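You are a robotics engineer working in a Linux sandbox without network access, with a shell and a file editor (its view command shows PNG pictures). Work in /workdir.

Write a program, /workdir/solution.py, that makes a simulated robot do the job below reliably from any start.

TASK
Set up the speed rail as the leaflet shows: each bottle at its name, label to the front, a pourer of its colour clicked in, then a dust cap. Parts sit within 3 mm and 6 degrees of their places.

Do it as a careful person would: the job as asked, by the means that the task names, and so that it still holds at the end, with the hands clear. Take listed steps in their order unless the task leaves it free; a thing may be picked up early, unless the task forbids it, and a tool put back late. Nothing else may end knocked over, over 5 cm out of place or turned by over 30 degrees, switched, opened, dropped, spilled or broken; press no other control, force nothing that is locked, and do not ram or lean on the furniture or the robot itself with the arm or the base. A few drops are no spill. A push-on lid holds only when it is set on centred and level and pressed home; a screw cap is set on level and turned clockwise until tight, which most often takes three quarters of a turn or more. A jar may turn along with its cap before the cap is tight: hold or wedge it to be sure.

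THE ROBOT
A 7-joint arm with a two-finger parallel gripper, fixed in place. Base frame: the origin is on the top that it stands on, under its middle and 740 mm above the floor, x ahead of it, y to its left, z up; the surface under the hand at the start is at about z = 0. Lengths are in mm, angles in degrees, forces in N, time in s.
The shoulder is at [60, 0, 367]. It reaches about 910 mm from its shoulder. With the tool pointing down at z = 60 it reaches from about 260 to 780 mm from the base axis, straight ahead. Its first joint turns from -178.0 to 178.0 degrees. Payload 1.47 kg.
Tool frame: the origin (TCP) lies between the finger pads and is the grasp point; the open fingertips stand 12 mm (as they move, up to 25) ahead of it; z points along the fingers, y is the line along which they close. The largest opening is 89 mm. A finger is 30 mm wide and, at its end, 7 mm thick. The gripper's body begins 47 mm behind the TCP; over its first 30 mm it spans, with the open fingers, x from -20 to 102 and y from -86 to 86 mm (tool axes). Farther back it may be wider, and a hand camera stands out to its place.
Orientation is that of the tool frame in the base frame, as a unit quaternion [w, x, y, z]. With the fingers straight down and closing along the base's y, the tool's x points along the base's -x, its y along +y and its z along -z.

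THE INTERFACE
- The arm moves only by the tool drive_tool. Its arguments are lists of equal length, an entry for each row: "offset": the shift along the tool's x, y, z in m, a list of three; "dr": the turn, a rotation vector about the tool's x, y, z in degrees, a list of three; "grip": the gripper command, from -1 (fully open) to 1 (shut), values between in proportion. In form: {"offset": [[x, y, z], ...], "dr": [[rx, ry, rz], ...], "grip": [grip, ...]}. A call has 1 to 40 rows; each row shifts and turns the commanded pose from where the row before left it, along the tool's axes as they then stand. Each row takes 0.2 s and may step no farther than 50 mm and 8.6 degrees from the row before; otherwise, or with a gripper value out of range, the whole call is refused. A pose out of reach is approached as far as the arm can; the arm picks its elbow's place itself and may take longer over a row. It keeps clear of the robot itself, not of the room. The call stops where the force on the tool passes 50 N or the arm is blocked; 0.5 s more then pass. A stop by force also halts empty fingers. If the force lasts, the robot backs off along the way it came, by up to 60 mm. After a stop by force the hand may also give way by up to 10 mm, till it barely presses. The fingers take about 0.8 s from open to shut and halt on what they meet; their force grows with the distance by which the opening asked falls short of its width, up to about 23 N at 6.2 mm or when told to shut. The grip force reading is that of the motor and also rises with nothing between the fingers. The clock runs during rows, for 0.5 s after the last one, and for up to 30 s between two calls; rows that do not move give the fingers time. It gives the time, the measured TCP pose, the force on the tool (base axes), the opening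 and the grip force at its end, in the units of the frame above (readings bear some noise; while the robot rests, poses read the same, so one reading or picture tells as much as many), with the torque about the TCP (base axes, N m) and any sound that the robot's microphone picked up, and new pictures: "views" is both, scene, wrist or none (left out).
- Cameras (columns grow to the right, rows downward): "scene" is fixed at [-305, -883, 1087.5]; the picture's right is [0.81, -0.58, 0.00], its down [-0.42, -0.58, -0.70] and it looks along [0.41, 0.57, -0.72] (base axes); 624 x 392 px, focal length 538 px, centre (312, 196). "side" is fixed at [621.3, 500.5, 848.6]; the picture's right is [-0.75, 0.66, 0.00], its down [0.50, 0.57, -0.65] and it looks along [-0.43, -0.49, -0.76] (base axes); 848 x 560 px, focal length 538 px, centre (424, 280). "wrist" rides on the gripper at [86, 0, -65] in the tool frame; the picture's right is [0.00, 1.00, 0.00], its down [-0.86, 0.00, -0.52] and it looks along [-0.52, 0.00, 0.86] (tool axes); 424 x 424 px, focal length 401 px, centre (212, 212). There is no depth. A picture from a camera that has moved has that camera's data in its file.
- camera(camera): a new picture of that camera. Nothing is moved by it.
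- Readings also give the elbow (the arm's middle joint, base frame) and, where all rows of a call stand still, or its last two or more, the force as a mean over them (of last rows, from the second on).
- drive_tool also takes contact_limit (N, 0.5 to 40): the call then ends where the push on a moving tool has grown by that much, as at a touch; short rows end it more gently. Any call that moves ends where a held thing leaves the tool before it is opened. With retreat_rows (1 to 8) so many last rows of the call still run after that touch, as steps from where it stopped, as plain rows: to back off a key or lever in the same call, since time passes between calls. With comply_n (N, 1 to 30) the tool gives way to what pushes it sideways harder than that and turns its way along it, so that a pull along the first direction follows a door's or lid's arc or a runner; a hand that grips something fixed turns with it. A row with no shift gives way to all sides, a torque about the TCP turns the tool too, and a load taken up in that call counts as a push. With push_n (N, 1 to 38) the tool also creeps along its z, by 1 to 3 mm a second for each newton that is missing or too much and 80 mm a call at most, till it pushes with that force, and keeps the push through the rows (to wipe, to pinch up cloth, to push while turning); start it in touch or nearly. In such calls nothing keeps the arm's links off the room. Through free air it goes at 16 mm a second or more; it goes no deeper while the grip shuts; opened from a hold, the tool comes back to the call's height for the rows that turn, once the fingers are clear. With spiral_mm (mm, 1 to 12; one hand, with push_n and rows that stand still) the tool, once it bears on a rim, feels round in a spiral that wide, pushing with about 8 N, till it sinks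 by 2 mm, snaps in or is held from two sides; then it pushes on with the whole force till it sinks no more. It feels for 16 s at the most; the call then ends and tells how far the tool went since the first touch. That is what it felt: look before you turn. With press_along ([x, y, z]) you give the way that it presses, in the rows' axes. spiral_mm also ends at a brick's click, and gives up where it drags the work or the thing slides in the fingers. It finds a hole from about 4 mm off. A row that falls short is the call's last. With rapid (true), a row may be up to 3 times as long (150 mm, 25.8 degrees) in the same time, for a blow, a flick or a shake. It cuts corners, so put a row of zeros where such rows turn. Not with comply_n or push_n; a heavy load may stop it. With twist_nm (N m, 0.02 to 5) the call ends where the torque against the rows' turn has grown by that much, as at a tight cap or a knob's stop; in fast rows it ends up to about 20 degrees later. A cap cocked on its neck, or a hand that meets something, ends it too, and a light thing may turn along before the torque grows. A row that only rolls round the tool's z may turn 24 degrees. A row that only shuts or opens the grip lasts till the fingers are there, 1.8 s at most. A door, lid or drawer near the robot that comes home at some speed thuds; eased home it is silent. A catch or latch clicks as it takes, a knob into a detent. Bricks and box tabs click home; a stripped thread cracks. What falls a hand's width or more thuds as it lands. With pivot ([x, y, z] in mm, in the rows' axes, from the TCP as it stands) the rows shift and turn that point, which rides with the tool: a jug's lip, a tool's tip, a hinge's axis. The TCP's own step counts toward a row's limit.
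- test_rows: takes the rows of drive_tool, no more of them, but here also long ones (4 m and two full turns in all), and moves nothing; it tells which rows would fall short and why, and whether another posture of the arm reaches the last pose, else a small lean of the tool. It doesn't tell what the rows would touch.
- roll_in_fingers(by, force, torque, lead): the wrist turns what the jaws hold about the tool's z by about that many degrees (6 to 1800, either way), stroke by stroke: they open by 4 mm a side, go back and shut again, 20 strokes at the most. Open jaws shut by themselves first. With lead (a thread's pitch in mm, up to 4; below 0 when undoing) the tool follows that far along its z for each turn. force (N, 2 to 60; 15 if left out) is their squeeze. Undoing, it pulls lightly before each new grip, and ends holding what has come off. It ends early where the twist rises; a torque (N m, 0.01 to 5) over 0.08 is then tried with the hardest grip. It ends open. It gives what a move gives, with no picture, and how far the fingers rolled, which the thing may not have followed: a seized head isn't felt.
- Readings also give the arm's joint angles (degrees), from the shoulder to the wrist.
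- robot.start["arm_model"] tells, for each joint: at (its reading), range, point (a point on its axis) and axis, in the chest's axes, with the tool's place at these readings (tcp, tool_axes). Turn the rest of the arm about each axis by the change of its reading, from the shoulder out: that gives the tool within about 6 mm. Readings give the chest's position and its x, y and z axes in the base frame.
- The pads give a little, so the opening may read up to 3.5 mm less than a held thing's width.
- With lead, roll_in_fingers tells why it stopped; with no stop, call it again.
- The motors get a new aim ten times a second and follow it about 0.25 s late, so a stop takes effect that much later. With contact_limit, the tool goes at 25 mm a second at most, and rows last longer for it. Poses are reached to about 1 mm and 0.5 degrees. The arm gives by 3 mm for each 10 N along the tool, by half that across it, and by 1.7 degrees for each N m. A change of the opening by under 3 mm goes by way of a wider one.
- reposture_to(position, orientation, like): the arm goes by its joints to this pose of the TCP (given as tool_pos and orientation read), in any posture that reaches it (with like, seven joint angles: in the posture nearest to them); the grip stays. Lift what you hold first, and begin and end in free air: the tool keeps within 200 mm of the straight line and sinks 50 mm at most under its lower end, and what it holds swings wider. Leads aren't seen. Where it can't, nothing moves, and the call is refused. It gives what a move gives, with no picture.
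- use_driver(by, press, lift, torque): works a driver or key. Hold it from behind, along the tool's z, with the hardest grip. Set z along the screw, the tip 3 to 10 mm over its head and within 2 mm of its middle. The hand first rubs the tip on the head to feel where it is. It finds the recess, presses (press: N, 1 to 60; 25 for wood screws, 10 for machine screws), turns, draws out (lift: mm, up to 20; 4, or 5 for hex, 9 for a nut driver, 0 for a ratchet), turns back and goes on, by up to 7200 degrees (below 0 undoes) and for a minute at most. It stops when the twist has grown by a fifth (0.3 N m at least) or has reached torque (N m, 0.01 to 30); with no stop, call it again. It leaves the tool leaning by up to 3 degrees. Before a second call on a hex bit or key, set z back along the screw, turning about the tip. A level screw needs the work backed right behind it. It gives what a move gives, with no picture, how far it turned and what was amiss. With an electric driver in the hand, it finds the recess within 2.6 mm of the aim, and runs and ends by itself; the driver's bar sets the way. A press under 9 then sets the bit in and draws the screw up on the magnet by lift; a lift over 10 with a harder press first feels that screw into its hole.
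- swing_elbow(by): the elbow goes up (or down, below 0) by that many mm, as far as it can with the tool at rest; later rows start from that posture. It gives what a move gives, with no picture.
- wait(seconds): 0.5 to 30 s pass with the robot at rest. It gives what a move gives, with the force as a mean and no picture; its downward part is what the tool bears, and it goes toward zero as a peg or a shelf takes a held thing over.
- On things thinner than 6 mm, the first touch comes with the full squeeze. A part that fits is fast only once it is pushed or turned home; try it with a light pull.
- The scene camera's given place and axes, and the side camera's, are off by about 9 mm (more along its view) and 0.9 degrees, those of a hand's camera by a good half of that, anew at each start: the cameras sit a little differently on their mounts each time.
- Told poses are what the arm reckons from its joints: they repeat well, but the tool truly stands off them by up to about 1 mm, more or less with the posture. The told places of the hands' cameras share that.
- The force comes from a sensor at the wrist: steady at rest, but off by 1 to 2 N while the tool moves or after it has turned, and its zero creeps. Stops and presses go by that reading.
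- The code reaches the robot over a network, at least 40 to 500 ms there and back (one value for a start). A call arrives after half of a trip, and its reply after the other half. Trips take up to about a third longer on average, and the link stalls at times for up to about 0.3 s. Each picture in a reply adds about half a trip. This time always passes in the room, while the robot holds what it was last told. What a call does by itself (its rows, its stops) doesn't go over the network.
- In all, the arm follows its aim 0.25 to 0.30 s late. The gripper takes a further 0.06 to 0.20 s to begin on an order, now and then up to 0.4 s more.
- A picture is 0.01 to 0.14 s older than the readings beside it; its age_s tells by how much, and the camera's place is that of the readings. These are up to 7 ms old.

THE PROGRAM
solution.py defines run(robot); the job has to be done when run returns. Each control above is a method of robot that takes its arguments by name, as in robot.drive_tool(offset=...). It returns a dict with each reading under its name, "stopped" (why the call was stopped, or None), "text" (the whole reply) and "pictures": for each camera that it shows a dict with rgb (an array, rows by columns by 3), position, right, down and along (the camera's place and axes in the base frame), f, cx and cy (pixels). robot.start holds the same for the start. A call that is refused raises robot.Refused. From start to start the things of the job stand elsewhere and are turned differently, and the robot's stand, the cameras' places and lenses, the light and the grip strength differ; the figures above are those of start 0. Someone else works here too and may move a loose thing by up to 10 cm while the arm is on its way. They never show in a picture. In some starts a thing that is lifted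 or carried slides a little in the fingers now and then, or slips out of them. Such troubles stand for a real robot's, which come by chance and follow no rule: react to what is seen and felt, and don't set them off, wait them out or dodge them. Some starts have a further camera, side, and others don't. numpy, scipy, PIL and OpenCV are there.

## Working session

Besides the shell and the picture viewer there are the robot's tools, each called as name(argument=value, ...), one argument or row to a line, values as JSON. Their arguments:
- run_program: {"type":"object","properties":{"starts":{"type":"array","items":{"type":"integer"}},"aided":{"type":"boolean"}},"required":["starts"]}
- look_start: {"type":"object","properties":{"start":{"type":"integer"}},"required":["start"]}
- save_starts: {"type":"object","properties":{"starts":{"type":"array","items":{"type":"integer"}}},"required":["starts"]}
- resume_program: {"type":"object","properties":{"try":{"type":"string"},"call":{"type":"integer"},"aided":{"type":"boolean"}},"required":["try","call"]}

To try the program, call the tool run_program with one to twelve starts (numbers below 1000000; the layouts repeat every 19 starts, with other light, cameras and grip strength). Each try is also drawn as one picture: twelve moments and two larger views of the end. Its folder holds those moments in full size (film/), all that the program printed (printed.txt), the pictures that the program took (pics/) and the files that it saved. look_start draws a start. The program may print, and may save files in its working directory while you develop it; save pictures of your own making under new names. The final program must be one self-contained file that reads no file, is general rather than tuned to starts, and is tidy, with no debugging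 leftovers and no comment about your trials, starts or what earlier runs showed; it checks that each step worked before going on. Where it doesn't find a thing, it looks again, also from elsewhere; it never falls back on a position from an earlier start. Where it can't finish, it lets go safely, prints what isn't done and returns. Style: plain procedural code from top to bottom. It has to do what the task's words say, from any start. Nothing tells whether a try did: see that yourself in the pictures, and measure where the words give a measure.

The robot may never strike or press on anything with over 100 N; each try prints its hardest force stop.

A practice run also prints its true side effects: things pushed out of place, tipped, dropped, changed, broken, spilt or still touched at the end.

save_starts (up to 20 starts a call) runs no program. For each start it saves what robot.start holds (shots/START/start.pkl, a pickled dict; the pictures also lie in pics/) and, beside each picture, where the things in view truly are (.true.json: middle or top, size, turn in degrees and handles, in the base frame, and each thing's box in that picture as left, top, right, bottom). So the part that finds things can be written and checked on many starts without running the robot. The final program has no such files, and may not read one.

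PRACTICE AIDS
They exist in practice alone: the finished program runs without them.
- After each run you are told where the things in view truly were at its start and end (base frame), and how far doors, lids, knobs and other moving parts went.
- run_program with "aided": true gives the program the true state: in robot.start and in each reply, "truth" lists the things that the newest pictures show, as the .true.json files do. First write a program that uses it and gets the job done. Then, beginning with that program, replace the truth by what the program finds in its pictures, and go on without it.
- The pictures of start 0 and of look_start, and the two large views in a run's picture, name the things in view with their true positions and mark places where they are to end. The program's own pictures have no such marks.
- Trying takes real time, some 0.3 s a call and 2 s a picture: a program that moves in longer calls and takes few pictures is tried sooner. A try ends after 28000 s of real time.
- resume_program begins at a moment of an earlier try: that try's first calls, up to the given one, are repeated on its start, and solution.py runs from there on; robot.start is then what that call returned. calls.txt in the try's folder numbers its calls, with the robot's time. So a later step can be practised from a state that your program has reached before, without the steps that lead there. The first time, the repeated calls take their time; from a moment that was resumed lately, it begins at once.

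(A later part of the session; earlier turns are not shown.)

run_program(
  starts=[104,105,106,107,108,109],
)

```text
start 104: the program ran to its end; ended at 1335 s after 779 calls; force stops 0; side effects: none; picture: runs/027_start104/film.png
truly, at the start (base frame, mm): speed rail middle [266.0, -4.0, 21.0], turned -93.0 degrees; cola syrup bottle middle [292.0, 286.0, 78.0], turned -75.0 degrees; dust cap middle [199.0, -441.0, 33.0], turned -82.0 degrees; orange syrup bottle middle [106.0, -257.0, 78.0], turned -122.0 degrees; dust cap middle [144.0, 381.0, 33.0], turned 146.0 degrees; berry syrup bottle middle [387.0, 268.0, 78.0], turned -86.0 degrees; dust cap middle [211.0, 392.0, 33.0], turned -97.0 degrees; lime syrup bottle middle [287.0, -280.0, 78.0], turned -59.0 degrees; dust cap middle [253.0, -435.0, 33.0], turned -102.0 degrees; tonic syrup bottle middle [437.0, -263.0, 78.0], turned -113.0 degrees; dust cap middle [290.0, -462.0, 33.0], turned 61.0 degrees; lemon syrup bottle middle [136.0, 248.0, 78.0], turned -152.0 degrees; dust cap middle [273.0, 381.0, 33.0], turned 25.0 degrees; brown pourer middle [206.0, -370.0, 37.0], turned 168.0 degrees; orange pourer middle [261.0, 431.0, 37.0], turned 172.0 degrees; red pourer middle [142.0, 447.0, 37.0], turned 172.0 degrees
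truly, at the end (base frame, mm): speed rail middle [266.0, -4.0, 21.0], turned -93.0 degrees; cola syrup bottle middle [278.0, 177.0, 84.0], turned -92.0 degrees; dust cap middle [262.0, -112.0, 195.0], turned -13.0 degrees; orange syrup bottle middle [274.0, 104.0, 84.0], turned -93.0 degrees; dust cap middle [279.0, 177.0, 195.0], turned 65.0 degrees; berry syrup bottle middle [270.0, 33.0, 84.0], turned -93.0 degrees; dust cap middle [275.0, 104.0, 195.0], turned -167.0 degrees; lime syrup bottle middle [264.0, -40.0, 84.0], turned -94.0 degrees; dust cap middle [264.0, -40.0, 195.0], turned -40.0 degrees; tonic syrup bottle middle [262.0, -112.0, 84.0], turned -94.0 degrees; dust cap middle [257.0, -184.0, 195.0], turned 124.0 degrees; lemon syrup bottle middle [257.0, -184.0, 84.0], turned -95.0 degrees; dust cap middle [271.0, 33.0, 195.0], turned -39.0 degrees; brown pourer middle [278.0, 177.0, 175.0], turned -129.0 degrees; orange pourer middle [274.0, 104.0, 175.0], turned 103.0 degrees; red pourer middle [270.0, 33.0, 175.0], turned 74.0 degrees
The speed rail is set up.

start 105: the program ran to its end; ended at 1258 s after 765 calls; force stops 0; side effects: none; picture: runs/027_start105/film.png
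truly, at the start (base frame, mm): speed rail middle [236.0, 45.0, 21.0], turned -93.0 degrees; cola syrup bottle middle [285.0, 318.0, 78.0], turned -86.0 degrees; dust cap middle [171.0, -395.0, 33.0], turned 18.0 degrees; orange syrup bottle middle [129.0, -185.0, 78.0], turned -91.0 degrees; dust cap middle [138.0, 405.0, 33.0], turned -95.0 degrees; berry syrup bottle middle [375.0, 265.0, 78.0], turned -102.0 degrees; dust cap middle [197.0, 400.0, 33.0], turned -95.0 degrees; lime syrup bottle middle [287.0, -230.0, 78.0], turned -59.0 degrees; dust cap middle [235.0, -386.0, 33.0], turned -69.0 degrees; tonic syrup bottle middle [435.0, -220.0, 78.0], turned -123.0 degrees; dust cap middle [291.0, -365.0, 33.0], turned -69.0 degrees; lemon syrup bottle middle [119.0, 288.0, 78.0], turned -157.0 degrees; dust cap middle [245.0, 378.0, 33.0], turned -154.0 degrees; brown pourer middle [160.0, -358.0, 37.0], turned -159.0 degrees; orange pourer middle [262.0, 448.0, 37.0], turned 175.0 degrees; red pourer middle [142.0, 458.0, 37.0], turned 175.0 degrees
truly, at the end (base frame, mm): speed rail middle [236.0, 45.0, 21.0], turned -93.0 degrees; cola syrup bottle middle [248.0, 226.0, 84.0], turned -94.0 degrees; dust cap middle [249.0, 227.0, 195.0], turned 87.0 degrees; orange syrup bottle middle [243.0, 154.0, 84.0], turned -93.0 degrees; dust cap middle [244.0, 154.0, 195.0], turned -176.0 degrees; berry syrup bottle middle [238.0, 82.0, 84.0], turned -94.0 degrees; dust cap middle [239.0, 82.0, 195.0], turned -170.0 degrees; lime syrup bottle middle [234.0, 10.0, 84.0], turned -95.0 degrees; dust cap middle [227.0, -136.0, 195.0], turned -6.0 degrees; tonic syrup bottle middle [230.0, -63.0, 84.0], turned -94.0 degrees; dust cap middle [231.0, -62.0, 195.0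], turned -12.0 degrees; lemon syrup bottle middle [226.0, -136.0, 84.0], turned -94.0 degrees; dust cap middle [235.0, 10.0, 195.0], turned 142.0 degrees; brown pourer middle [248.0, 226.0, 175.0], turned -91.0 degrees; orange pourer middle [243.0, 154.0, 175.0], turned 106.0 degrees; red pourer middle [238.0, 82.0, 175.0], turned 58.0 degrees
The speed rail is set up.

start 106: the program ran to its end; ended at 1192 s after 729 calls; force stops 0; side effects: none; picture: runs/027_start106/film.png
truly, at the start (base frame, mm): speed rail middle [259.0, -125.0, 21.0], turned -132.0 degrees; cola syrup bottle middle [472.0, 66.0, 78.0], turned -121.0 degrees; dust cap middle [-48.0, -436.0, 33.0], turned -135.0 degrees; orange syrup bottle middle [-3.0, -259.0, 78.0], turned -143.0 degrees; dust cap middle [526.0, 150.0, 33.0], turned -118.0 degrees; berry syrup bottle middle [507.0, -31.0, 78.0], turned -140.0 degrees; dust cap middle [595.0, 113.0, 33.0], turned -41.0 degrees; lime syrup bottle middle [76.0, -330.0, 78.0], turned -104.0 degrees; dust cap middle [-5.0, -478.0, 33.0], turned -135.0 degrees; tonic syrup bottle middle [190.0, -421.0, 78.0], turned -96.0 degrees; dust cap middle [37.0, -520.0, 33.0], turned -135.0 degrees; lemon syrup bottle middle [383.0, 161.0, 78.0], turned -141.0 degrees; dust cap middle [632.0, 94.0, 33.0], turned -118.0 degrees; brown pourer middle [-11.0, -398.0, 37.0], turned 135.0 degrees; orange pourer middle [657.0, 141.0, 37.0], turned 152.0 degrees; red pourer middle [551.0, 197.0, 37.0], turned 152.0 degrees
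truly, at the end (base frame, mm): speed rail middle [259.0, -125.0, 21.0], turned -132.0 degrees; cola syrup bottle middle [380.0, 8.0, 84.0], turned -133.0 degrees; dust cap middle [235.0, -151.0, 195.0], turned -74.0 degrees; orange syrup bottle middle [331.0, -45.0, 84.0], turned -131.0 degrees; dust cap middle [284.0, -100.0, 195.0], turned -178.0 degrees; berry syrup bottle middle [283.0, -99.0, 84.0], turned -131.0 degrees; dust cap middle [331.0, -45.0, 195.0], turned -82.0 degrees; lime syrup bottle middle [236.0, -151.0, 84.0], turned -132.0 degrees; dust cap middle [185.0, -205.0, 195.0], turned -80.0 degrees; tonic syrup bottle middle [186.0, -205.0, 84.0], turned -132.0 degrees; dust cap middle [137.0, -259.0, 195.0], turned -86.0 degrees; lemon syrup bottle middle [138.0, -259.0, 84.0], turned -132.0 degrees; dust cap middle [380.0, 8.0, 195.0], turned -172.0 degrees; brown pourer middle [380.0, 8.0, 175.0], turned -165.0 degrees; orange pourer middle [331.0, -45.0, 175.0], turned 56.0 degrees; red pourer middle [283.0, -99.0, 175.0], turned 86.0 degrees
The speed rail is set up.

start 107: the program ran to its end; ended at 1207 s after 808 calls; force stops 0; side effects: none; picture: runs/027_start107/film.png
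truly, at the start (base frame, mm): speed rail middle [252.0, -101.0, 21.0], turned -91.0 degrees; cola syrup bottle middle [299.0, 188.0, 78.0], turned -77.0 degrees; dust cap middle [146.0, -515.0, 33.0], turned -115.0 degrees; orange syrup bottle middle [130.0, -284.0, 78.0], turned -145.0 degrees; dust cap middle [260.0, 260.0, 33.0], turned -85.0 degrees; berry syrup bottle middle [401.0, 169.0, 78.0], turned -131.0 degrees; dust cap middle [320.0, 265.0, 33.0], turned -85.0 degrees; lime syrup bottle middle [287.0, -380.0, 78.0], turned -63.0 degrees; dust cap middle [201.0, -540.0, 33.0], turned -115.0 degrees; tonic syrup bottle middle [365.0, -264.0, 78.0], turned 141.0 degrees; dust cap middle [265.0, -575.0, 33.0], turned 130.0 degrees; lemon syrup bottle middle [180.0, 180.0, 78.0], turned -124.0 degrees; dust cap middle [380.0, 271.0, 33.0], turned -85.0 degrees; brown pourer middle [168.0, -467.0, 37.0], turned 155.0 degrees; orange pourer middle [375.0, 323.0, 37.0], turned -175.0 degrees; red pourer middle [255.0, 312.0, 37.0], turned -175.0 degrees
truly, at the end (base frame, mm): speed rail middle [252.0, -101.0, 21.0], turned -91.0 degrees; cola syrup bottle middle [253.0, 80.0, 84.0], turned -91.0 degrees; dust cap middle [252.0, -138.0, 195.0], turned -38.0 degrees; orange syrup bottle middle [254.0, 6.0, 84.0], turned -91.0 degrees; dust cap middle [254.0, 6.0, 195.0], turned -140.0 degrees; berry syrup bottle middle [253.0, -65.0, 84.0], turned -91.0 degrees; dust cap middle [253.0, -65.0, 195.0], turned -134.0 degrees; lime syrup bottle middle [252.0, -137.0, 84.0], turned -90.0 degrees; dust cap middle [250.0, -209.0, 195.0], turned -38.0 degrees; tonic syrup bottle middle [250.0, -209.0, 84.0], turned -91.0 degrees; dust cap middle [249.0,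 -282.0, 195.0], turned -129.0 degrees; lemon syrup bottle middle [250.0, -282.0, 84.0], turned -91.0 degrees; dust cap middle [253.0, 80.0, 195.0], turned -128.0 degrees; brown pourer middle [253.0, 80.0, 175.0], turned -133.0 degrees; orange pourer middle [254.0, 6.0, 175.0], turned 130.0 degrees; red pourer middle [253.0, -65.0, 175.0], turned 130.0 degrees
The speed rail is set up.

start 108: the program ran to its end; ended at 1413 s after 927 calls; force stops 0; side effects: none; picture: runs/027_start108/film.png
truly, at the start (base frame, mm): speed rail middle [258.0, -5.0, 21.0], turned -86.0 degrees; cola syrup bottle middle [287.0, 280.0, 78.0], turned -76.0 degrees; dust cap middle [183.0, -426.0, 33.0], turned -117.0 degrees; orange syrup bottle middle [132.0, -238.0, 78.0], turned -117.0 degrees; dust cap middle [234.0, 402.0, 33.0], turned -106.0 degrees; berry syrup bottle middle [396.0, 266.0, 78.0], turned -105.0 degrees; dust cap middle [271.0, 385.0, 33.0], turned -167.0 degrees; lime syrup bottle middle [287.0, -280.0, 78.0], turned -59.0 degrees; dust cap middle [232.0, -465.0, 33.0], turned -74.0 degrees; tonic syrup bottle middle [387.0, -254.0, 78.0], turned -95.0 degrees; dust cap middle [290.0, -480.0, 33.0], turned -117.0 degrees; lemon syrup bottle middle [118.0, 282.0, 78.0], turned -120.0 degrees; dust cap middle [349.0, 368.0, 33.0], turned -106.0 degrees; brown pourer middle [207.0, -379.0, 37.0], turned 153.0 degrees; orange pourer middle [364.0, 419.0, 37.0], turned 164.0 degrees; red pourer middle [249.0, 453.0, 37.0], turned 164.0 degrees
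truly, at the end (base frame, mm): speed rail middle [258.0, -5.0, 21.0], turned -86.0 degrees; cola syrup bottle middle [246.0, 175.0, 84.0], turned -87.0 degrees; dust cap middle [260.0, -41.0, 195.0], turned -41.0 degrees; orange syrup bottle middle [252.0, 102.0, 84.0], turned -87.0 degrees; dust cap middle [252.0, 103.0, 195.0], turned -169.0 degrees; berry syrup bottle middle [254.0, 30.0, 84.0], turned -86.0 degrees; dust cap middle [254.0, 29.0, 195.0], turned 66.0 degrees; lime syrup bottle middle [260.0, -40.0, 84.0], turned -86.0 degrees; dust cap middle [265.0, -114.0, 195.0], turned 3.0 degrees; tonic syrup bottle middle [266.0, -114.0, 84.0], turned -86.0 degrees; dust cap middle [246.0, 175.0, 195.0], turned -46.0 degrees; lemon syrup bottle middle [271.0, -186.0, 84.0], turned -86.0 degrees; dust cap middle [270.0, -187.0, 195.0], turned 168.0 degrees; brown pourer middle [246.0, 175.0, 175.0], turned -114.0 degrees; orange pourer middle [252.0, 102.0, 175.0], turned 113.0 degrees; red pourer middle [254.0, 30.0, 175.0], turned 78.0 degrees
berry cap: the cap slipped out of the fingers
lemon cap: the cap does not go in
The speed rail is set up.

start 109: the program ran to its end; ended at 1168 s after 771 calls; force stops 0; side effects: none; picture: runs/027_start109/film.png
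truly, at the start (base frame, mm): speed rail middle [228.0, 2.0, 21.0], turned -88.0 degrees; cola syrup bottle middle [347.0, 185.0, 78.0], turned -79.0 degrees; dust cap middle [189.0, -423.0, 33.0], turned -91.0 degrees; orange syrup bottle middle [117.0, -275.0, 78.0], turned -110.0 degrees; dust cap middle [286.0, 422.0, 33.0], turned -82.0 degrees; berry syrup bottle middle [428.0, 272.0, 78.0], turned 100.0 degrees; dust cap middle [353.0, 393.0, 33.0], turned -123.0 degrees; lime syrup bottle middle [224.0, -273.0, 78.0], turned -62.0 degrees; dust cap middle [249.0, -424.0, 33.0], turned -91.0 degrees; tonic syrup bottle middle [424.0, -286.0, 78.0], turned -88.0 degrees; dust cap middle [309.0, -425.0, 33.0], turned -91.0 degrees; lemon syrup bottle middle [108.0, 266.0, 78.0], turned -95.0 degrees; dust cap middle [403.0, 360.0, 33.0], turned -123.0 degrees; brown pourer middle [190.0, -370.0, 37.0], turned 179.0 degrees; orange pourer middle [432.0, 405.0, 37.0], turned 147.0 degrees; red pourer middle [331.0, 470.0, 37.0], turned 147.0 degrees
truly, at the end (base frame, mm): speed rail middle [228.0, 2.0, 21.0], turned -88.0 degrees; cola syrup bottle middle [220.0, 182.0, 84.0], turned -87.0 degrees; dust cap middle [235.0, -106.0, 195.0], turned -17.0 degrees; orange syrup bottle middle [224.0, 110.0, 84.0], turned -88.0 degrees; dust cap middle [220.0, 183.0, 195.0], turned -140.0 degrees; berry syrup bottle middle [226.0, 38.0, 84.0], turned -87.0 degrees; dust cap middle [224.0, 110.0, 195.0], turned -175.0 degrees; lime syrup bottle middle [228.0, -34.0, 84.0], turned -89.0 degrees; dust cap middle [229.0, -34.0, 195.0], turned -23.0 degrees; tonic syrup bottle middle [234.0, -106.0, 84.0], turned -87.0 degrees; dust cap middle [237.0, -178.0,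 195.0], turned -29.0 degrees; lemon syrup bottle middle [236.0, -178.0, 84.0], turned -87.0 degrees; dust cap middle [226.0, 38.0, 195.0], turned -168.0 degrees; brown pourer middle [220.0, 182.0, 175.0], turned -107.0 degrees; orange pourer middle [224.0, 110.0, 175.0], turned 107.0 degrees; red pourer middle [226.0, 38.0, 175.0], turned 78.0 degrees
The speed rail is set up.
```

View /workdir/runs/027_start108/film.png

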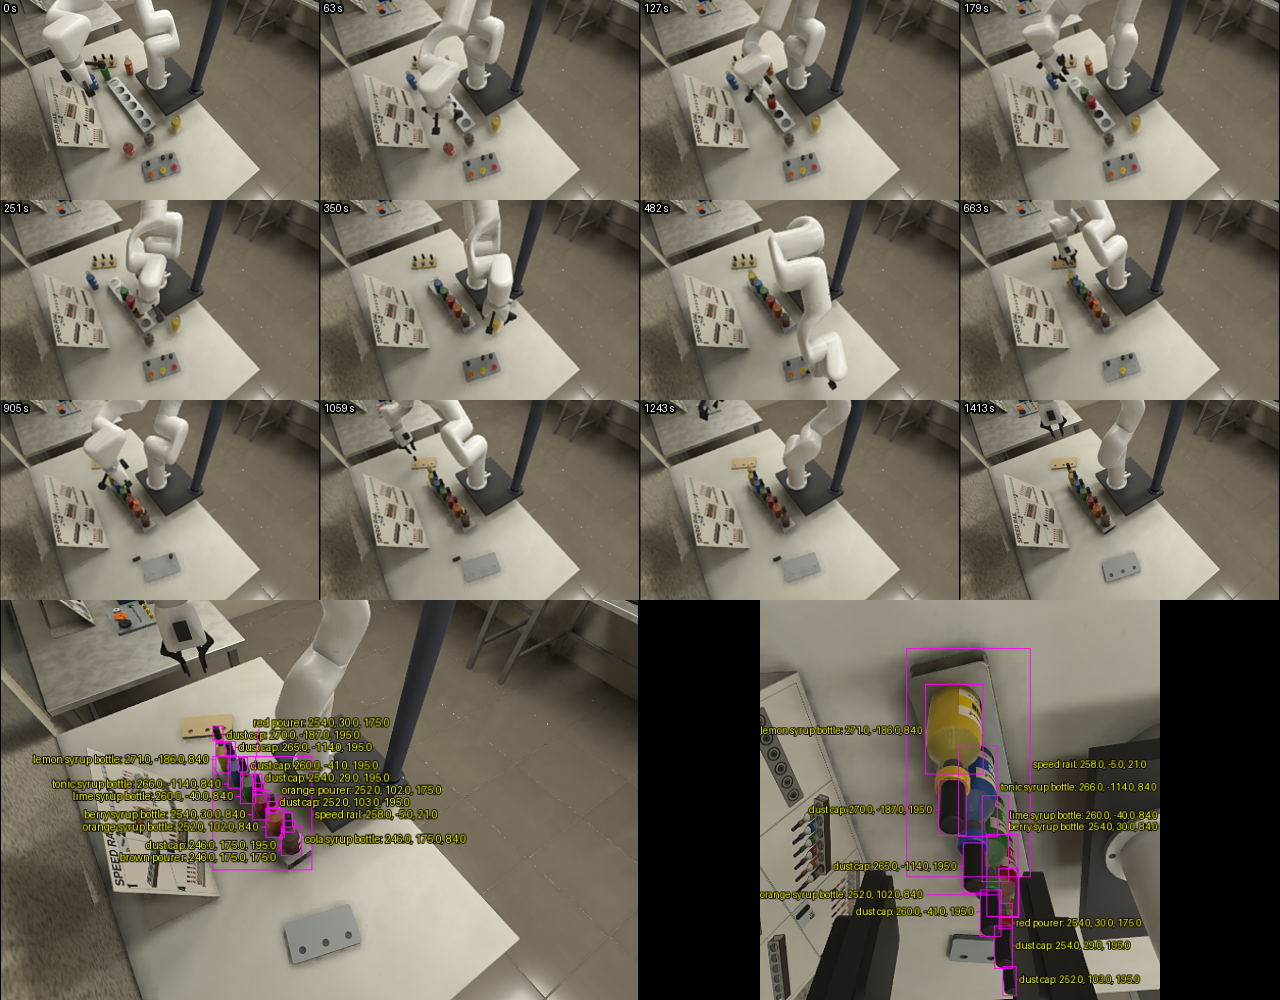

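```bash
cd /workdir && cp solution.py tmp/solution_027.py && cat dev/hooks.py && cat dev/drop2.py && grep -n -i "no longer\|slip\|DROP\|go in" runs/026_start67/log.txt | head -60
```

```text
# ==== dev hooks
import pickle, builtins, time, traceback
_D = dict(n=0, clock=0, calls=0, depth=0)
def _log(*a):
    with open('log.txt', 'a') as f: builtins.print('%5.0f c%d' % (_D['clock'], _D['calls']), *a, file=f)
def print(*a): builtins.print(*a); _log('PRINT', *a)
def _fmt(x):
    if isinstance(x, dict) and 'foot' in x: return '%s %s %s t%.0f b%.0f s%.2f/%.2f' % (x['colour'], x['kind'], np.round(x['foot'], 1).tolist(), tilt(x), bearing(x['axis']), x.get('score', 0), x.get('support', 0))
    if isinstance(x, dict): return 'v%s' % x.get('n', '')
    if isinstance(x, np.ndarray): return 'h%.0f/l%.0f' % (wrap(heading_of(x)), lean_for(x[2])) if x.shape == (3, 3) else str(np.round(x, 1).tolist()) if x.size < 8 else '..'
    if isinstance(x, (list, tuple)): return '[' + ', '.join(map(_fmt, x)) + ']'
    if isinstance(x, (float, np.floating)): return '%.1f' % x
    return '' if hasattr(x, 'drive_tool') else str(x)
def _wrap(name, before=False):
    f = globals()[name]
    def g(*a, **k):
        if before: _log('>', name, _fmt(a))
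        r = f(*a, **k)
        if not before: _log(name, _fmt(a), '->', _fmt(r))
        return r
    globals()[name] = g
for _n in ('locate', 'read_label', 'plan_transfer', 'plan_rearranging', 'plan_shove', 'is_seen', 'bring_home', 'lower_to', 'let_go'): _wrap(_n)
for _n in ('fit_part', 'straighten_arm', 'set_down', 'seat_again', 'survey', 'shove'): _wrap(_n, True)
_refine = refine
def refine(part, views, ways, slack=5.0):
    r = _refine(part, views, ways, slack)
    import sys
    who = sys._getframe(1).f_code.co_name
    if who not in ('settle', 'fit_leaning', '<listcomp>'): _log('  refine', who, _fmt(views), _fmt(r), 'moved', _fmt(r['foot'] - part['foot']))
    return r
_list = list_parts
def list_parts(views):
    _list(views); _log('parts', _fmt(room['loose']))
_note = note
def note(reply):
    _D['clock'] = reply['clock']; _D['calls'] += 1
    off = np.linalg.norm(np.array(reply['tool_pos']) - hand['aim'][0]) if 'aim' in hand else 0
    if reply['stopped'] or reply.get('heard') or off > 2.5 or 'out of reach' in reply['text']:
        _log('  !', reply['tool_pos'], 'off %.1f' % off, [int(q) for q in reply['joint angles']], reply['contact_force'], 'w', reply['grip_width'], (reply['stopped'] or '')[:70], reply.get('heard') or '', 'REACH' * ('out of reach' in reply['text']))
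    return _note(reply)
def take_view(robot, distance):
    r = robot.camera(camera='wrist'); _D['n'] += 1; _D['calls'] += 1
    import sys
    tag = sys._getframe(1).f_code.co_name
    pickle.dump(dict(pic=r['pictures']['wrist'], p=hand['pose'][0], R=hand['pose'][1], q=hand['joints'], w=hand['width'], truth=r.get('truth'), tag=tag, dist=distance, load=hand['load'], call=_D['calls'],
                     room={k: v for k, v in room.items() if k != 'views'}), open('shot%03d.pkl' % _D['n'], 'wb'))
    return dict(make_view(r['pictures']['wrist'], *hand['pose'], hand['width'], distance), n=_D['n'])
_cross = cross_over
def cross_over(robot, place, rotation):
    q = hand['joints']; r = _cross(robot, place, rotation)
    if not r or is_twisted(): _log('  CROSS', r, _fmt([q, place, rotation, hand['joints']]))
    return r


# ==== dev only: let every part go once, at a random point of its carry, to practise the recovery
_follow, _fit, _R = follow_route, fit_part, dict(done=set())
def fit_part(robot, kind, well):
    if (kind, well) in _R['done'] and (kind, well) in room['seated']: return True
    _R['job'] = kind, well
    return _fit(robot, kind, well)
_square = square_label
def square_label(robot, well): return ('pourer', well) in room['seated'] or _square(robot, well)
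def follow_route(robot, place, rotation):
    rng = _R.setdefault('rng', np.random.default_rng(int(robot.start['pictures']['wrist']['rgb'].sum())))
    if hand['load'] and _R['job'] not in _R['done']:
        _R['done'].add(_R['job'])
        if rng.random() < dict(bottle=0.5, pourer=0.8, cap=0.8)[hand['load']['kind']]:
            poses = route(place, rotation); k = int(rng.integers(len(poses) // 5, len(poses) - 1))
            _follow(robot, *poses[k])
            class Proxy:
                def drive_tool(self, offset, dr, grip, **o):
                    return robot.drive_tool(offset=offset, dr=dr, grip=[float(1 - 2 * (hand['width'] + 9) / OPEN)] * len(grip), **o)
            kind, hand['load'] = hand['load']['kind'], None
            drive(Proxy(), poses[k + 1:k + 4])
            hand['grip'] = 0.123; room['stale'] = True
            _log('INJECT', kind, _fmt(hand['pose'][0]))
            raise RuntimeError('drop')
    return _follow(robot, place, rotation)
_print = print
def print(*a): (_log if str(a[0]).endswith('drop') else _print)(*a)
_point = point_closed_end_first
def point_closed_end_first(robot, cap, views):
    r = _point(robot, cap, views)
    if 'flip' not in _R and tilt(cap) < 30 and _R['rng'].random() < 0.1: _R['flip'] = 1; cap.update(end_for_end(cap)); _R['done'].add(_R['job'])
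    return r
12:  130 c51 lime bottle: drop
50:  341 c164 tonic bottle: drop
86:  564 c280 berry bottle: drop
126:  796 c407 lemon bottle: drop
189: 1106 c583 lime pourer: drop
211: 1214 c645 tonic pourer: drop
247: 1373 c742 lemon pourer: drop
275: 1520 c829 orange pourer: drop
303: 1668 c916 cola pourer: drop
332: 1815 c1006 lime cap: drop
353: 1914 c1073 tonic cap: drop
380: 2052 c1158 berry cap: drop
388: 2102 c1187 PRINT berry cap: the cap is no longer where it was
411: 2276 c1291 lemon cap: drop
419: 2339 c1330 PRINT lemon cap: the cap is no longer where it was
442: 2463 c1402 PRINT orange cap: the cap is no longer where it was
450: 2534 c1443 PRINT orange cap: the cap is no longer where it was
455: 2554 c1455 PRINT orange cap: the cap is no longer where it was
469: 2698 c1539 orange cap: drop
489: 2822 c1618 cola cap: drop
```

```bash
cd /workdir && sed -n '380,392p;411,422p;436,460p' runs/026_start67/log.txt | cut -c1-260; echo; for s in 62 63; do grep -n -B22 -A12 "does not go in" runs/026_start$s/log.txt | cut -c1-220; echo ----; done
```

```text
 2052 c1158 berry cap: drop
 2054 c1160 > survey [, 0]
 2070 c1174   CROSS False [[-40.8, -41.6, -0.6, 131.0, -0.8, 62.5, 0.6], [186.5, -347.7, 520.0], h-70/l-28, [-40.8, -41.6, -0.6, 131.0, -0.8, 62.5, 0.6]]
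 2075 c1178 parts [black cap [22.5, -495.2, 9.2] t89 b0 s0.92/0.93, black cap [470.1, 26.4, 9.5] t90 b101 s0.94/0.84, black cap [377.1, -86.5, 9.4] t91 b60 s0.95/0.84, black cap [276.4, 273.4, 46.3] t165 b117 s0.84/0.72]
 2092 c1184 locate [, cap, 2] -> [black cap [269.7, 277.4, -5.3] t29 b-33 s0.78/0.64, [v265, v266]]
 2092 c1184 plan_transfer [black cap [286.5, 266.4, 30.5] t151 b147 s0.78/0.64, 2] -> None
 2092 c1184 plan_rearranging [black cap [286.5, 266.4, 30.5] t151 b147 s0.78/0.64] -> [[[286.2, 284.3, 32.7], h57/l15], 41, 0.0, False]
 2102 c1187   refine pick_up [v267] black cap [281.4, 266.7, 30.5] t151 b147 s0.33/0.60 moved [-5.1, 0.3, 0.0]
 2102 c1187 PRINT berry cap: the cap is no longer where it was
 2124 c1201 > survey [, 0]
 2143 c1214   CROSS False [[-40.7, -41.4, -0.9, 130.8, -1.0, 62.7, 0.8], [186.5, -347.7, 520.0], h-70/l-28, [-40.7, -41.4, -0.9, 130.8, -1.0, 62.7, 0.8]]
 2148 c1218 parts [black cap [376.7, -87.4, 9.3] t89 b60 s0.95/0.89, black cap [469.9, 25.8, 8.6] t91 b101 s0.95/0.89, black cap [22.7, -495.3, 9.1] t89 b0 s0.91/0.89, black cap [271.3, 283.1, 6.9] t23 b-40 s0.86/0.70]
 2166 c1225 > survey [, 1]
 2276 c1291 lemon cap: drop
 2278 c1293 > survey [, 0]
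 2284 c1297   CROSS False [[-95.3, -41.7, -1.9, 131.0, -1.8, 62.5, 1.5], [186.5, -347.7, 520.0], h-70/l-28, [-95.3, -41.7, -1.9, 131.0, -1.8, 62.5, 1.5]]
 2299 c1311 parts [black cap [22.8, -495.1, 9.1] t89 b1 s0.93/0.93, black cap [467.0, 61.3, 9.2] t90 b84 s0.95/0.89, black cap [272.1, 283.2, 10.7] t16 b-65 s0.86/0.73]
 2316 c1317 locate [, cap, 5] -> [black cap [270.9, 277.6, -4.0] t27 b-29 s0.78/0.64, [v308, v309]]
 2330 c1325 plan_transfer [black cap [287.2, 268.6, 32.6] t153 b151 s0.78/0.64, 5] -> None
 2330 c1325 plan_rearranging [black cap [287.2, 268.6, 32.6] t153 b151 s0.78/0.64] -> [[[286.2, 286.1, 34.4], h61/l15], 41, 0.0, False]
 2339 c1330   refine pick_up [v313] black cap [282.1, 269.2, 32.6] t153 b151 s0.41/0.51 moved [-5.1, 0.6, 0.0]
 2339 c1330 PRINT lemon cap: the cap is no longer where it was
 2354 c1340 locate [, cap, 5] -> [black cap [467.6, 62.0, 10.0] t89 b84 s0.86/0.91, [v314, v315]]
 2361 c1344 plan_transfer [black cap [471.9, 102.8, 10.4] t91 b-96 s0.86/0.91, 5] -> None
 2361 c1344 plan_rearranging [black cap [471.9, 102.8, 10.4] t91 b-96 s0.86/0.91] -> [[[459.8, 83.5, 27.2], h174/l-0], 41, 0.0, False]
 2443 c1391 is_seen [, black cap [227.0, -135.2, 174.0] t0 b0 s0.28/0.96, 5] -> True
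 2443 c1391 > fit_part [, cap, 1]
 2454 c1399 locate [, cap, 1] -> [black cap [286.8, 266.9, 30.8] t150 b143 s0.78/0.63, [v324, v325]]
 2454 c1399 plan_transfer [black cap [286.8, 266.9, 30.8] t150 b143 s0.78/0.63, 1] -> None
 2454 c1399 plan_rearranging [black cap [286.8, 266.9, 30.8] t150 b143 s0.78/0.63] -> [[[287.6, 284.8, 33.0], h53/l15], 41, 0.0, False]
 2463 c1402   refine pick_up [v326] black cap [281.5, 266.1, 30.8] t150 b143 s0.38/0.59 moved [-5.3, -0.8, 0.0]
 2463 c1402 PRINT orange cap: the cap is no longer where it was
 2485 c1416 > survey [, 0]
 2502 c1429   CROSS False [[-40.7, -41.7, -0.8, 131.1, -0.8, 62.4, 0.9], [186.5, -347.7, 520.0], h-70/l-28, [-40.7, -41.7, -0.8, 131.1, -0.8, 62.4, 0.9]]
 2507 c1433 parts [black cap [424.5, 373.4, 8.7] t89 b140 s0.94/0.87, black cap [271.8, 283.1, 8.9] t16 b-66 s0.82/0.71]
 2524 c1439 locate [, cap, 1] -> [black cap [286.3, 267.0, 29.4] t149 b140 s0.81/0.62, [v339, v340]]
 2524 c1439 plan_transfer [black cap [286.3, 267.0, 29.4] t149 b140 s0.81/0.62, 1] -> None
 2524 c1439 plan_rearranging [black cap [286.3, 267.0, 29.4] t149 b140 s0.81/0.62] -> [[[287.7, 285.2, 31.9], h50/l15], 41, 0.0, False]
 2534 c1443   refine pick_up [v341] black cap [277.4, 264.9, 29.4] t149 b140 s0.29/0.66 moved [-8.9, -2.1, 0.0]
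 2534 c1443 PRINT orange cap: the cap is no longer where it was
 2544 c1451 locate [, cap, 1] -> [black cap [286.1, 265.9, 29.0] t148 b138 s0.81/0.65, [v342, v343]]
 2544 c1451 plan_transfer [black cap [286.1, 265.9, 29.0] t148 b138 s0.81/0.65, 1] -> None
 2544 c1451 plan_rearranging [black cap [286.1, 265.9, 29.0] t148 b138 s0.81/0.65] -> [[[287.9, 284.2, 31.7], h48/l15], 41, 0.0, False]
 2554 c1455   refine pick_up [v344] black cap [276.9, 264.3, 29.0] t148 b138 s0.31/0.72 moved [-9.2, -1.6, 0.0]
 2554 c1455 PRINT orange cap: the cap is no longer where it was
 2576 c1469 > survey [, 0]
 2597 c1482   CROSS False [[-40.7, -41.4, -0.9, 130.7, -0.6, 62.9, 0.4], [186.5, -347.7, 520.0], h-70/l-28, [-40.7, -41.4, -0.9, 130.7, -0.6, 62.9, 0.4]]
 2601 c1486 parts [black cap [424.7, 373.4, 8.7] t89 b141 s0.95/0.86, black cap [271.9, 283.3, 6.5] t16 b-67 s0.86/0.73]
 2621 c1492 locate [, cap, 1] -> [black cap [273.1, 278.0, -0.1] t28 b-30 s0.84/0.57, [v357, v358]]
 2631 c1499 plan_transfer [black cap [273.1, 278.0, -0.1] t28 b-30 s0.84/0.57, 1] -> None

402- 2471 c1242   refine pick_up [v266] black cap [250.8, 367.7, 10.3] t92 b-163 s0.87/0.98 moved [-1.2, -0.1, 0.0]
403- 2489 c1251   refine hover [v267] black cap [270.3, 202.9, 219.9] t1 b-9 s0.28/0.98 moved [1.0, -0.2, -0.4]
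404- 2489 c1251   refine hover [v267] orange pourer [269.5, 202.5, 142.0] t0 b0 s0.83/0.95 moved [0.3, -0.0, 0.0]
405- 2494 c1254   ! [290.5, 202.1, 236.5] off 36.6 [38, 16, -15, 120, 23, 95, 15] [0.2, -0.2, 0.6] w 18.9 stopped in row 4: the force on the tool changed by as much as was aske  
406- 2511 c1255   ! [288.8, 196.8, 236.8] off 5.6 [36, 15, -14, 121, 23, 95, 14] [0.4, 1.0, 5.8] w 18.9   
407- 2513 c1256   ! [288.0, 196.8, 236.4] off 36.3 [36, 15, -14, 121, 23, 95, 14] [0.3, -0.2, 0.0] w 18.9 stopped in row 2: the force on the tool changed by as much as was aske  
408- 2513 c1256 lower_to [, -2, 3] -> False
409- 2513 c1256 bring_home [] -> False
410- 2516 c1259   refine hover [v268] black cap [268.7, 201.9, 219.6] t0 b57 s0.28/0.94 moved [-0.1, -0.1, -0.0]
411- 2516 c1259   refine hover [v268] orange pourer [270.0, 202.6, 142.0] t0 b0 s0.84/0.96 moved [0.5, 0.1, 0.0]
412- 2520 c1262   ! [291.3, 202.1, 236.7] off 36.8 [37, 16, -13, 120, 23, 95, 15] [0.2, -0.1, 1.0] w 18.9 stopped in row 4: the force on the tool changed by as much as was aske  
413- 2538 c1263   ! [287.3, 204.9, 236.9] off 4.9 [36, 15, -12, 120, 23, 95, 16] [1.0, -0.7, 8.5] w 18.9   
414- 2540 c1264   ! [286.4, 204.3, 236.8] off 36.5 [36, 15, -12, 121, 23, 94, 16] [0.0, -0.1, 0.2] w 18.9 stopped in row 2: the force on the tool changed by as much as was aske  
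415- 2540 c1264 lower_to [, -2, 3] -> False
416- 2540 c1264 bring_home [] -> False
417- 2542 c1267   refine hover [v269] black cap [269.3, 202.1, 220.0] t0 b-112 s0.28/0.94 moved [-0.1, -0.0, 0.1]
418- 2542 c1267   refine hover [v269] orange pourer [269.8, 202.4, 142.1] t0 b0 s0.81/0.95 moved [-0.2, -0.2, 0.0]
419- 2547 c1270   ! [291.0, 201.7, 236.7] off 36.4 [35, 16, -12, 120, 23, 95, 15] [0.5, -0.3, 1.1] w 18.9 stopped in row 4: the force on the tool changed by as much as was aske  
420- 2565 c1271   ! [289.1, 197.5, 236.8] off 4.6 [34, 15, -11, 121, 22, 95, 15] [1.0, 1.2, 8.2] w 18.9   
421- 2566 c1272   ! [288.5, 197.0, 236.5] off 36.3 [34, 15, -11, 121, 22, 94, 15] [-0.2, 0.0, -0.5] w 18.9 stopped in row 2: the force on the tool changed by as much as was aske  
422- 2566 c1272 lower_to [, -2, 3] -> False
423- 2566 c1272 bring_home [] -> False
424: 2568 c1273 PRINT orange cap: the cap does not go in
425- 2570 c1274 > set_down [, [223.9, 360.2, 32.1], h17/l-36]
426- 2583 c1279   ! [224.5, 359.7, 31.5] off 6.4 [66, 29, 7, 140, -109, 34, 161] [-0.2, -0.2, 0.2] w 18.9 stopped in row 16: the force on the tool changed by as much as was ask  
427- 2587 c1281 let_go [] -> black cap [251.5, 367.6, 10.4] t90 b-163 s0.28/0.94
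428- 2590 c1283 > survey [, 0]
429- 2611 c1297   CROSS False [[-40.9, -41.3, -0.5, 130.8, -1.0, 62.7, 0.9], [186.5, -347.7, 520.0], h-70/l-28, [-40.9, -41.3, -0.5, 130.8, -1.0, 62.7, 0.9]]
430- 2617 c1301 parts [black cap [282.3, -201.3, 9.9] t89 b46 s0.95/0.96, black cap [212.7, 356.1, 8.7] t90 b16 s0.95/0.91]
431- 2634 c1307 locate [, cap, 1] -> [black cap [213.2, 356.6, 8.8] t88 b16 s0.93/0.97, [v278, v279]]
432- 2645 c1314 plan_rearranging [black cap [252.5, 368.3, 10.2] t92 b-164 s0.93/0.97] -> [[[233.4, 360.5, 29.6], h106/l15], 41, 0.0, False]
433- 2656 c1319   refine pick_up [v283] black cap [252.2, 368.9, 10.2] t92 b-164 s0.86/1.00 moved [-0.2, 0.6, 0.0]
434- 2663 c1322 > set_down [, [136.3, 437.0, 29.9], h70/l15]
435- 2672 c1325   ! [136.4, 437.8, 29.7] off 6.8 [68, 38, 10, 117, -7, 39, 14] [0.2, 0.0, 0.4] w 40.8 stopped in row 16: the force on the tool changed by as much as was ask  
436- 2676 c1327 let_go [] -> black cap [156.6, 431.9, 9.8] t91 b160 s0.92/0.89
----
364- 1726 c1075   refine pick_up [v260] black cap [471.5, 318.8, 8.0] t90 b130 s0.87/0.94 moved [0.4, -0.2, 0.0]
365- 1739 c1083   refine hover [v261] black cap [209.9, 172.9, 220.5] t1 b9 s0.00/0.84 moved [-4.2, -1.1, 0.5]
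366- 1739 c1083   refine hover [v261] brown pourer [213.4, 174.5, 142.0] t0 b0 s0.81/0.87 moved [-0.5, 0.1, -0.0]
367- 1742 c1086   ! [239.8, 181.3, 233.8] off 37.8 [27, 15, 2, 124, 14, 98, 11] [-0.1, -0.3, 0.8] w 18.9 stopped in row 4: the force on the tool changed by as much as was aske  
368- 1759 c1087   ! [235.6, 183.6, 233.8] off 4.8 [27, 15, 3, 124, 14, 97, 12] [0.6, -0.9, 6.7] w 18.9   
369- 1760 c1088   ! [235.3, 183.8, 233.7] off 37.3 [27, 15, 3, 124, 14, 97, 12] [0.0, -0.3, 0.0] w 18.9 stopped in row 2: the force on the tool changed by as much as was aske  
370- 1760 c1088 lower_to [, -2, 3] -> False
371- 1760 c1088 bring_home [] -> False
372- 1762 c1091   refine hover [v262] black cap [212.1, 174.7, 219.8] t0 b-24 s0.00/0.91 moved [-0.3, -0.2, 0.0]
373- 1762 c1091   refine hover [v262] brown pourer [213.7, 173.8, 142.0] t0 b0 s0.83/0.89 moved [0.3, -0.7, -0.0]
374- 1765 c1094   ! [240.8, 180.6, 234.0] off 37.0 [27, 14, 3, 124, 14, 97, 11] [0.7, 0.2, 0.9] w 18.9 stopped in row 4: the force on the tool changed by as much as was aske  
375- 1782 c1095   ! [239.0, 176.1, 234.2] off 4.9 [26, 14, 3, 125, 13, 97, 11] [0.7, 1.0, 7.4] w 18.9   
376- 1783 c1096   ! [238.7, 176.1, 233.8] off 37.1 [26, 14, 3, 125, 13, 97, 11] [-0.2, -0.1, 0.0] w 18.9 stopped in row 2: the force on the tool changed by as much as was aske  
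377- 1783 c1096 lower_to [, -2, 3] -> False
378- 1783 c1096 bring_home [] -> False
379- 1785 c1099   refine hover [v263] black cap [212.6, 173.7, 220.0] t0 b5 s0.00/0.86 moved [-0.3, -0.1, 0.1]
380- 1785 c1099   refine hover [v263] brown pourer [214.3, 174.0, 142.0] t0 b0 s0.83/0.89 moved [0.7, 0.1, 0.0]
381- 1788 c1102   ! [241.3, 180.1, 234.2] off 37.3 [26, 14, 4, 124, 13, 97, 12] [0.2, 0.1, 0.7] w 18.9 stopped in row 3: the force on the tool changed by as much as was aske  
382- 1806 c1103   ! [239.4, 176.1, 234.1] off 4.4 [25, 14, 4, 125, 13, 97, 11] [0.4, 1.3, 9.7] w 18.9   
383- 1807 c1104   ! [238.6, 176.2, 233.5] off 36.7 [25, 14, 4, 125, 13, 97, 11] [0.1, 0.1, 0.2] w 18.9 stopped in row 2: the force on the tool changed by as much as was aske  
384- 1807 c1104 lower_to [, -2, 3] -> False
385- 1807 c1104 bring_home [] -> False
386: 1808 c1105 PRINT cola cap: the cap does not go in
387- 1810 c1106 > set_down [, [456.4, 337.0, 31.8], h-50/l-27]
388- 1816 c1109   ! [457.4, 336.8, 59.3] off 2.7 [55, 40, -7, 110, -36, 40, 129] [-2.3, -3.3, -3.2] w 18.9   
389- 1820 c1110   ! [457.8, 337.6, 32.2] off 5.0 [55, 44, -8, 108, -36, 37, 131] [0.1, -0.2, 0.3] w 18.9 stopped in row 16: the force on the tool changed by as much as was ask  
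390- 1822 c1112 let_go [] -> black cap [472.6, 320.2, 3.0] t86 b130 s0.00/0.86
391- 1824 c1114 > survey [, 0]
392- 1840 c1128   CROSS False [[-40.6, -41.3, -0.9, 130.7, -0.8, 62.7, 0.6], [186.5, -347.7, 520.0], h-70/l-28, [-40.6, -41.3, -0.9, 130.7, -0.8, 62.7, 0.6]]
393- 1844 c1132 parts [black cap [472.0, 320.0, 8.8] t89 b130 s0.94/0.84, black cap [218.2, -295.1, 8.0] t89 b26 s0.94/0.82, black cap [67.4, 579.3, 9.0] t89 b51 s0.87/0.80]
394- 1856 c1138 locate [, cap, 0] -> [black cap [472.0, 319.8, 8.1] t90 b131 s0.93/0.86, [v272, v273]]
395- 1861 c1142 plan_transfer [black cap [472.0, 319.8, 8.1] t90 b131 s0.93/0.86, 0] -> [[[456.4, 337.9, 31.7], h-49/l-27], 18.5, 13.3]
396- 1861 c1142 plan_rearranging [black cap [472.0, 319.8, 8.1] t90 b131 s0.93/0.86] -> [[[457.8, 334.5, 28.3], h41/l8], 41, 0.0, False]
397- 1869 c1147   refine pick_up [v275] black cap [471.9, 318.8, 8.1] t90 b131 s0.79/0.91 moved [-0.1, -1.0, 0.0]
398- 1875 c1150 > set_down [, [407.4, 386.0, 28.5], h50/l8]
--
406- 1930 c1189   refine pick_up [v287] black cap [428.1, 370.7, 8.2] t90 b143 s0.87/0.94 moved [0.5, 0.7, 0.0]
407- 1943 c1197   refine hover [v288] black cap [208.0, 172.5, 220.1] t2 b11 s0.00/0.88 moved [-5.8, -1.4, 0.6]
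408- 1943 c1197   refine hover [v288] brown pourer [214.6, 173.8, 142.0] t0 b0 s0.81/0.91 moved [0.3, -0.1, -0.0]
409- 1946 c1200   ! [241.8, 180.7, 234.6] off 37.1 [30, 15, 0, 123, 14, 98, 10] [-0.1, -0.1, 0.9] w 18.9 stopped in row 4: the force on the tool changed by as much as was aske  
410- 1963 c1201   ! [237.5, 183.1, 234.8] off 4.9 [30, 15, 0, 124, 15, 98, 11] [1.0, -0.5, 6.3] w 18.9   
411- 1964 c1202   ! [236.0, 183.2, 234.6] off 37.2 [30, 15, 0, 124, 15, 98, 11] [-0.1, 0.1, 0.2] w 18.9 stopped in row 2: the force on the tool changed by as much as was aske  
412- 1964 c1202 lower_to [, -2, 3] -> False
413- 1964 c1202 bring_home [] -> False
414- 1966 c1205   refine hover [v289] black cap [214.1, 173.6, 220.3] t3 b14 s0.00/0.93 moved [-1.3, -0.3, 0.3]
415- 1966 c1205   refine hover [v289] brown pourer [214.5, 173.2, 142.0] t0 b0 s0.83/0.93 moved [-0.2, -0.6, 0.0]
416- 1969 c1208   ! [242.0, 179.6, 235.0] off 37.0 [29, 14, 0, 125, 14, 97, 11] [0.1, -0.2, 1.2] w 18.9 stopped in row 4: the force on the tool changed by as much as was aske  
417- 1986 c1209   ! [237.8, 182.6, 235.3] off 5.2 [29, 13, 1, 125, 14, 96, 11] [1.0, -0.9, 9.7] w 18.9   
418- 1988 c1210   ! [237.1, 181.9, 234.6] off 36.6 [29, 13, 1, 125, 14, 96, 11] [0.2, 0.1, -0.1] w 18.9 stopped in row 2: the force on the tool changed by as much as was aske  
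419- 1988 c1210 lower_to [, -2, 3] -> False
420- 1988 c1210 bring_home [] -> False
421- 1989 c1213   refine hover [v290] black cap [212.7, 172.7, 220.7] t1 b15 s0.00/0.96 moved [-1.5, -0.2, 0.2]
422- 1989 c1213   refine hover [v290] brown pourer [214.1, 173.7, 142.0] t0 b0 s0.79/0.91 moved [-0.4, 0.5, 0.0]
423- 1993 c1216   ! [242.3, 180.5, 235.9] off 37.8 [29, 12, 1, 126, 14, 95, 11] [0.8, -0.3, 0.7] w 18.9 stopped in row 3: the force on the tool changed by as much as was aske  
424- 2010 c1217   ! [240.0, 176.4, 235.8] off 4.7 [28, 11, 1, 127, 13, 95, 11] [1.1, 1.0, 6.8] w 18.9   
425- 2011 c1218   ! [239.4, 176.1, 235.6] off 36.8 [28, 11, 1, 127, 13, 95, 11] [-0.2, -0.3, -0.1] w 18.9 stopped in row 2: the force on the tool changed by as much as was aske  
426- 2011 c1218 lower_to [, -2, 3] -> False
427- 2011 c1218 bring_home [] -> False
428: 2012 c1219 PRINT cola cap: the cap does not go in
429- 2013 c1220 > set_down [, [408.7, 385.4, 31.7], h-37/l-27]
430- 2023 c1224   ! [408.3, 385.8, 33.1] off 8.4 [62, 42, -7, 111, -41, 35, 130] [-0.2, 0.2, 0.4] w 18.9 stopped in row 15: the force on the tool changed by as much as was ask  
431- 2026 c1226 let_go [] -> black cap [426.9, 372.2, 1.3] t83 b143 s0.00/0.96
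432- 2028 c1228 > survey [, 0]
433- 2045 c1242   CROSS False [[-40.6, -41.5, -1.2, 130.9, -0.5, 62.6, 0.4], [186.5, -347.7, 520.0], h-70/l-28, [-40.6, -41.5, -1.2, 130.9, -0.5, 62.6, 0.4]]
434- 2050 c1246 parts [black cap [217.9, -295.4, 8.2] t90 b26 s0.94/0.85, black cap [428.0, 372.4, 8.8] t90 b143 s0.93/0.75, black cap [68.0, 580.3, 9.3] t89 b52 s0.86/0.73]
435- 2062 c1252 locate [, cap, 0] -> [black cap [427.7, 371.2, 8.4] t90 b144 s0.93/0.89, [v299, v300]]
436- 2067 c1256 plan_transfer [black cap [427.7, 371.2, 8.4] t90 b144 s0.93/0.89, 0] -> [[[408.4, 385.4, 31.7], h-36/l-27], 18.5, 13.3]
437- 2067 c1256 plan_rearranging [black cap [427.7, 371.2, 8.4] t90 b144 s0.93/0.89] -> [[[410.5, 382.4, 28.3], h54/l8], 41, 0.0, False]
438- 2075 c1261   refine pick_up [v302] black cap [428.1, 371.3, 8.4] t90 b144 s0.84/1.00 moved [0.4, 0.0, 0.0]
439- 2082 c1264 > set_down [, [458.0, 333.3, 30.4], h40/l8]
440- 2089 c1266   ! [458.0, 334.1, 28.9] off 5.6 [48, 44, -9, 105, 10, 38, -7] [0.1, 0.2, 0.9] w 40.7 stopped in row 16: the force on the tool changed by as much as was ask  
----
```

```bash
cd /workdir && awk '$0 ~ /./' runs/027_start108/calls.txt | sed -n '690,860p' | cut -c1-170 | awk '{print}' | grep -n "camera\|spiral\|stop" | head -80; ls runs/027_start108/pics | tail -60 | tr '\n' ' '
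```

```text
5:694 1038.5 s camera
9:698 1044.1 s camera
14:703 1051.6 s camera
17:706 1055.0 s camera
21:710 1059.6 s camera
35:724 1083.2 s camera
41:730 1091.2 s camera
45:734 1096.2 s camera
50:739 1104.3 s camera
53:742 1108.5 s camera
55:744 1111.0 s camera
61:750 1118.2 s camera
71:760 1135.1 s camera
79:768 1158.6 s camera
87:776 1182.1 s camera
108:797 1233.3 s camera
110:799 1235.7 s camera
112:801 1237.2 s camera
114:803 1238.8 s camera
116:805 1240.3 s camera
118:807 1242.7 s camera
120:809 1244.6 s camera
122:811 1246.3 s camera
125:814 1257.0 s camera
129:818 1262.5 s camera
132:821 1267.5 s camera
137:826 1276.9 s camera
148:837 1297.0 s camera
151:840 1300.4 s camera
154:843 1304.6 s camera
159:848 1310.4 s camera
170:859 1328.5 s camera
856_wrist.json 856_wrist.png 858_wrist.json 858_wrist.png 860_wrist.json 860_wrist.png 862_wrist.json 862_wrist.png 865_wrist.json 865_wrist.png 868_wrist.json 868_wrist.png 870_wrist.json 870_wrist.png 873_wrist.json 873_wrist.png 877_wrist.json 877_wrist.png 880_wrist.json 880_wrist.png 885_wrist.json 885_wrist.png 896_wrist.json 896_wrist.png 899_wrist.json 899_wrist.png 902_wrist.json 902_wrist.png 908_wrist.json 908_wrist.png 919_wrist.json 919_wrist.png 925_wrist.json 925_wrist.png 930_wrist.json 930_wrist.png 934_wrist.json 934_wrist.png 937_wrist.json 937_wrist.png 940_wrist.json 940_wrist.png 943_wrist.json 943_wrist.png 947_wrist.json 947_wrist.png 950_wrist.json 950_wrist.png 954_wrist.json 954_wrist.png 963_wrist.json 963_wrist.png 968_wrist.json 968_wrist.png 972_wrist.json 972_wrist.png 978_wrist.json 978_wrist.png 982_wrist.json 982_wrist.png 
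```

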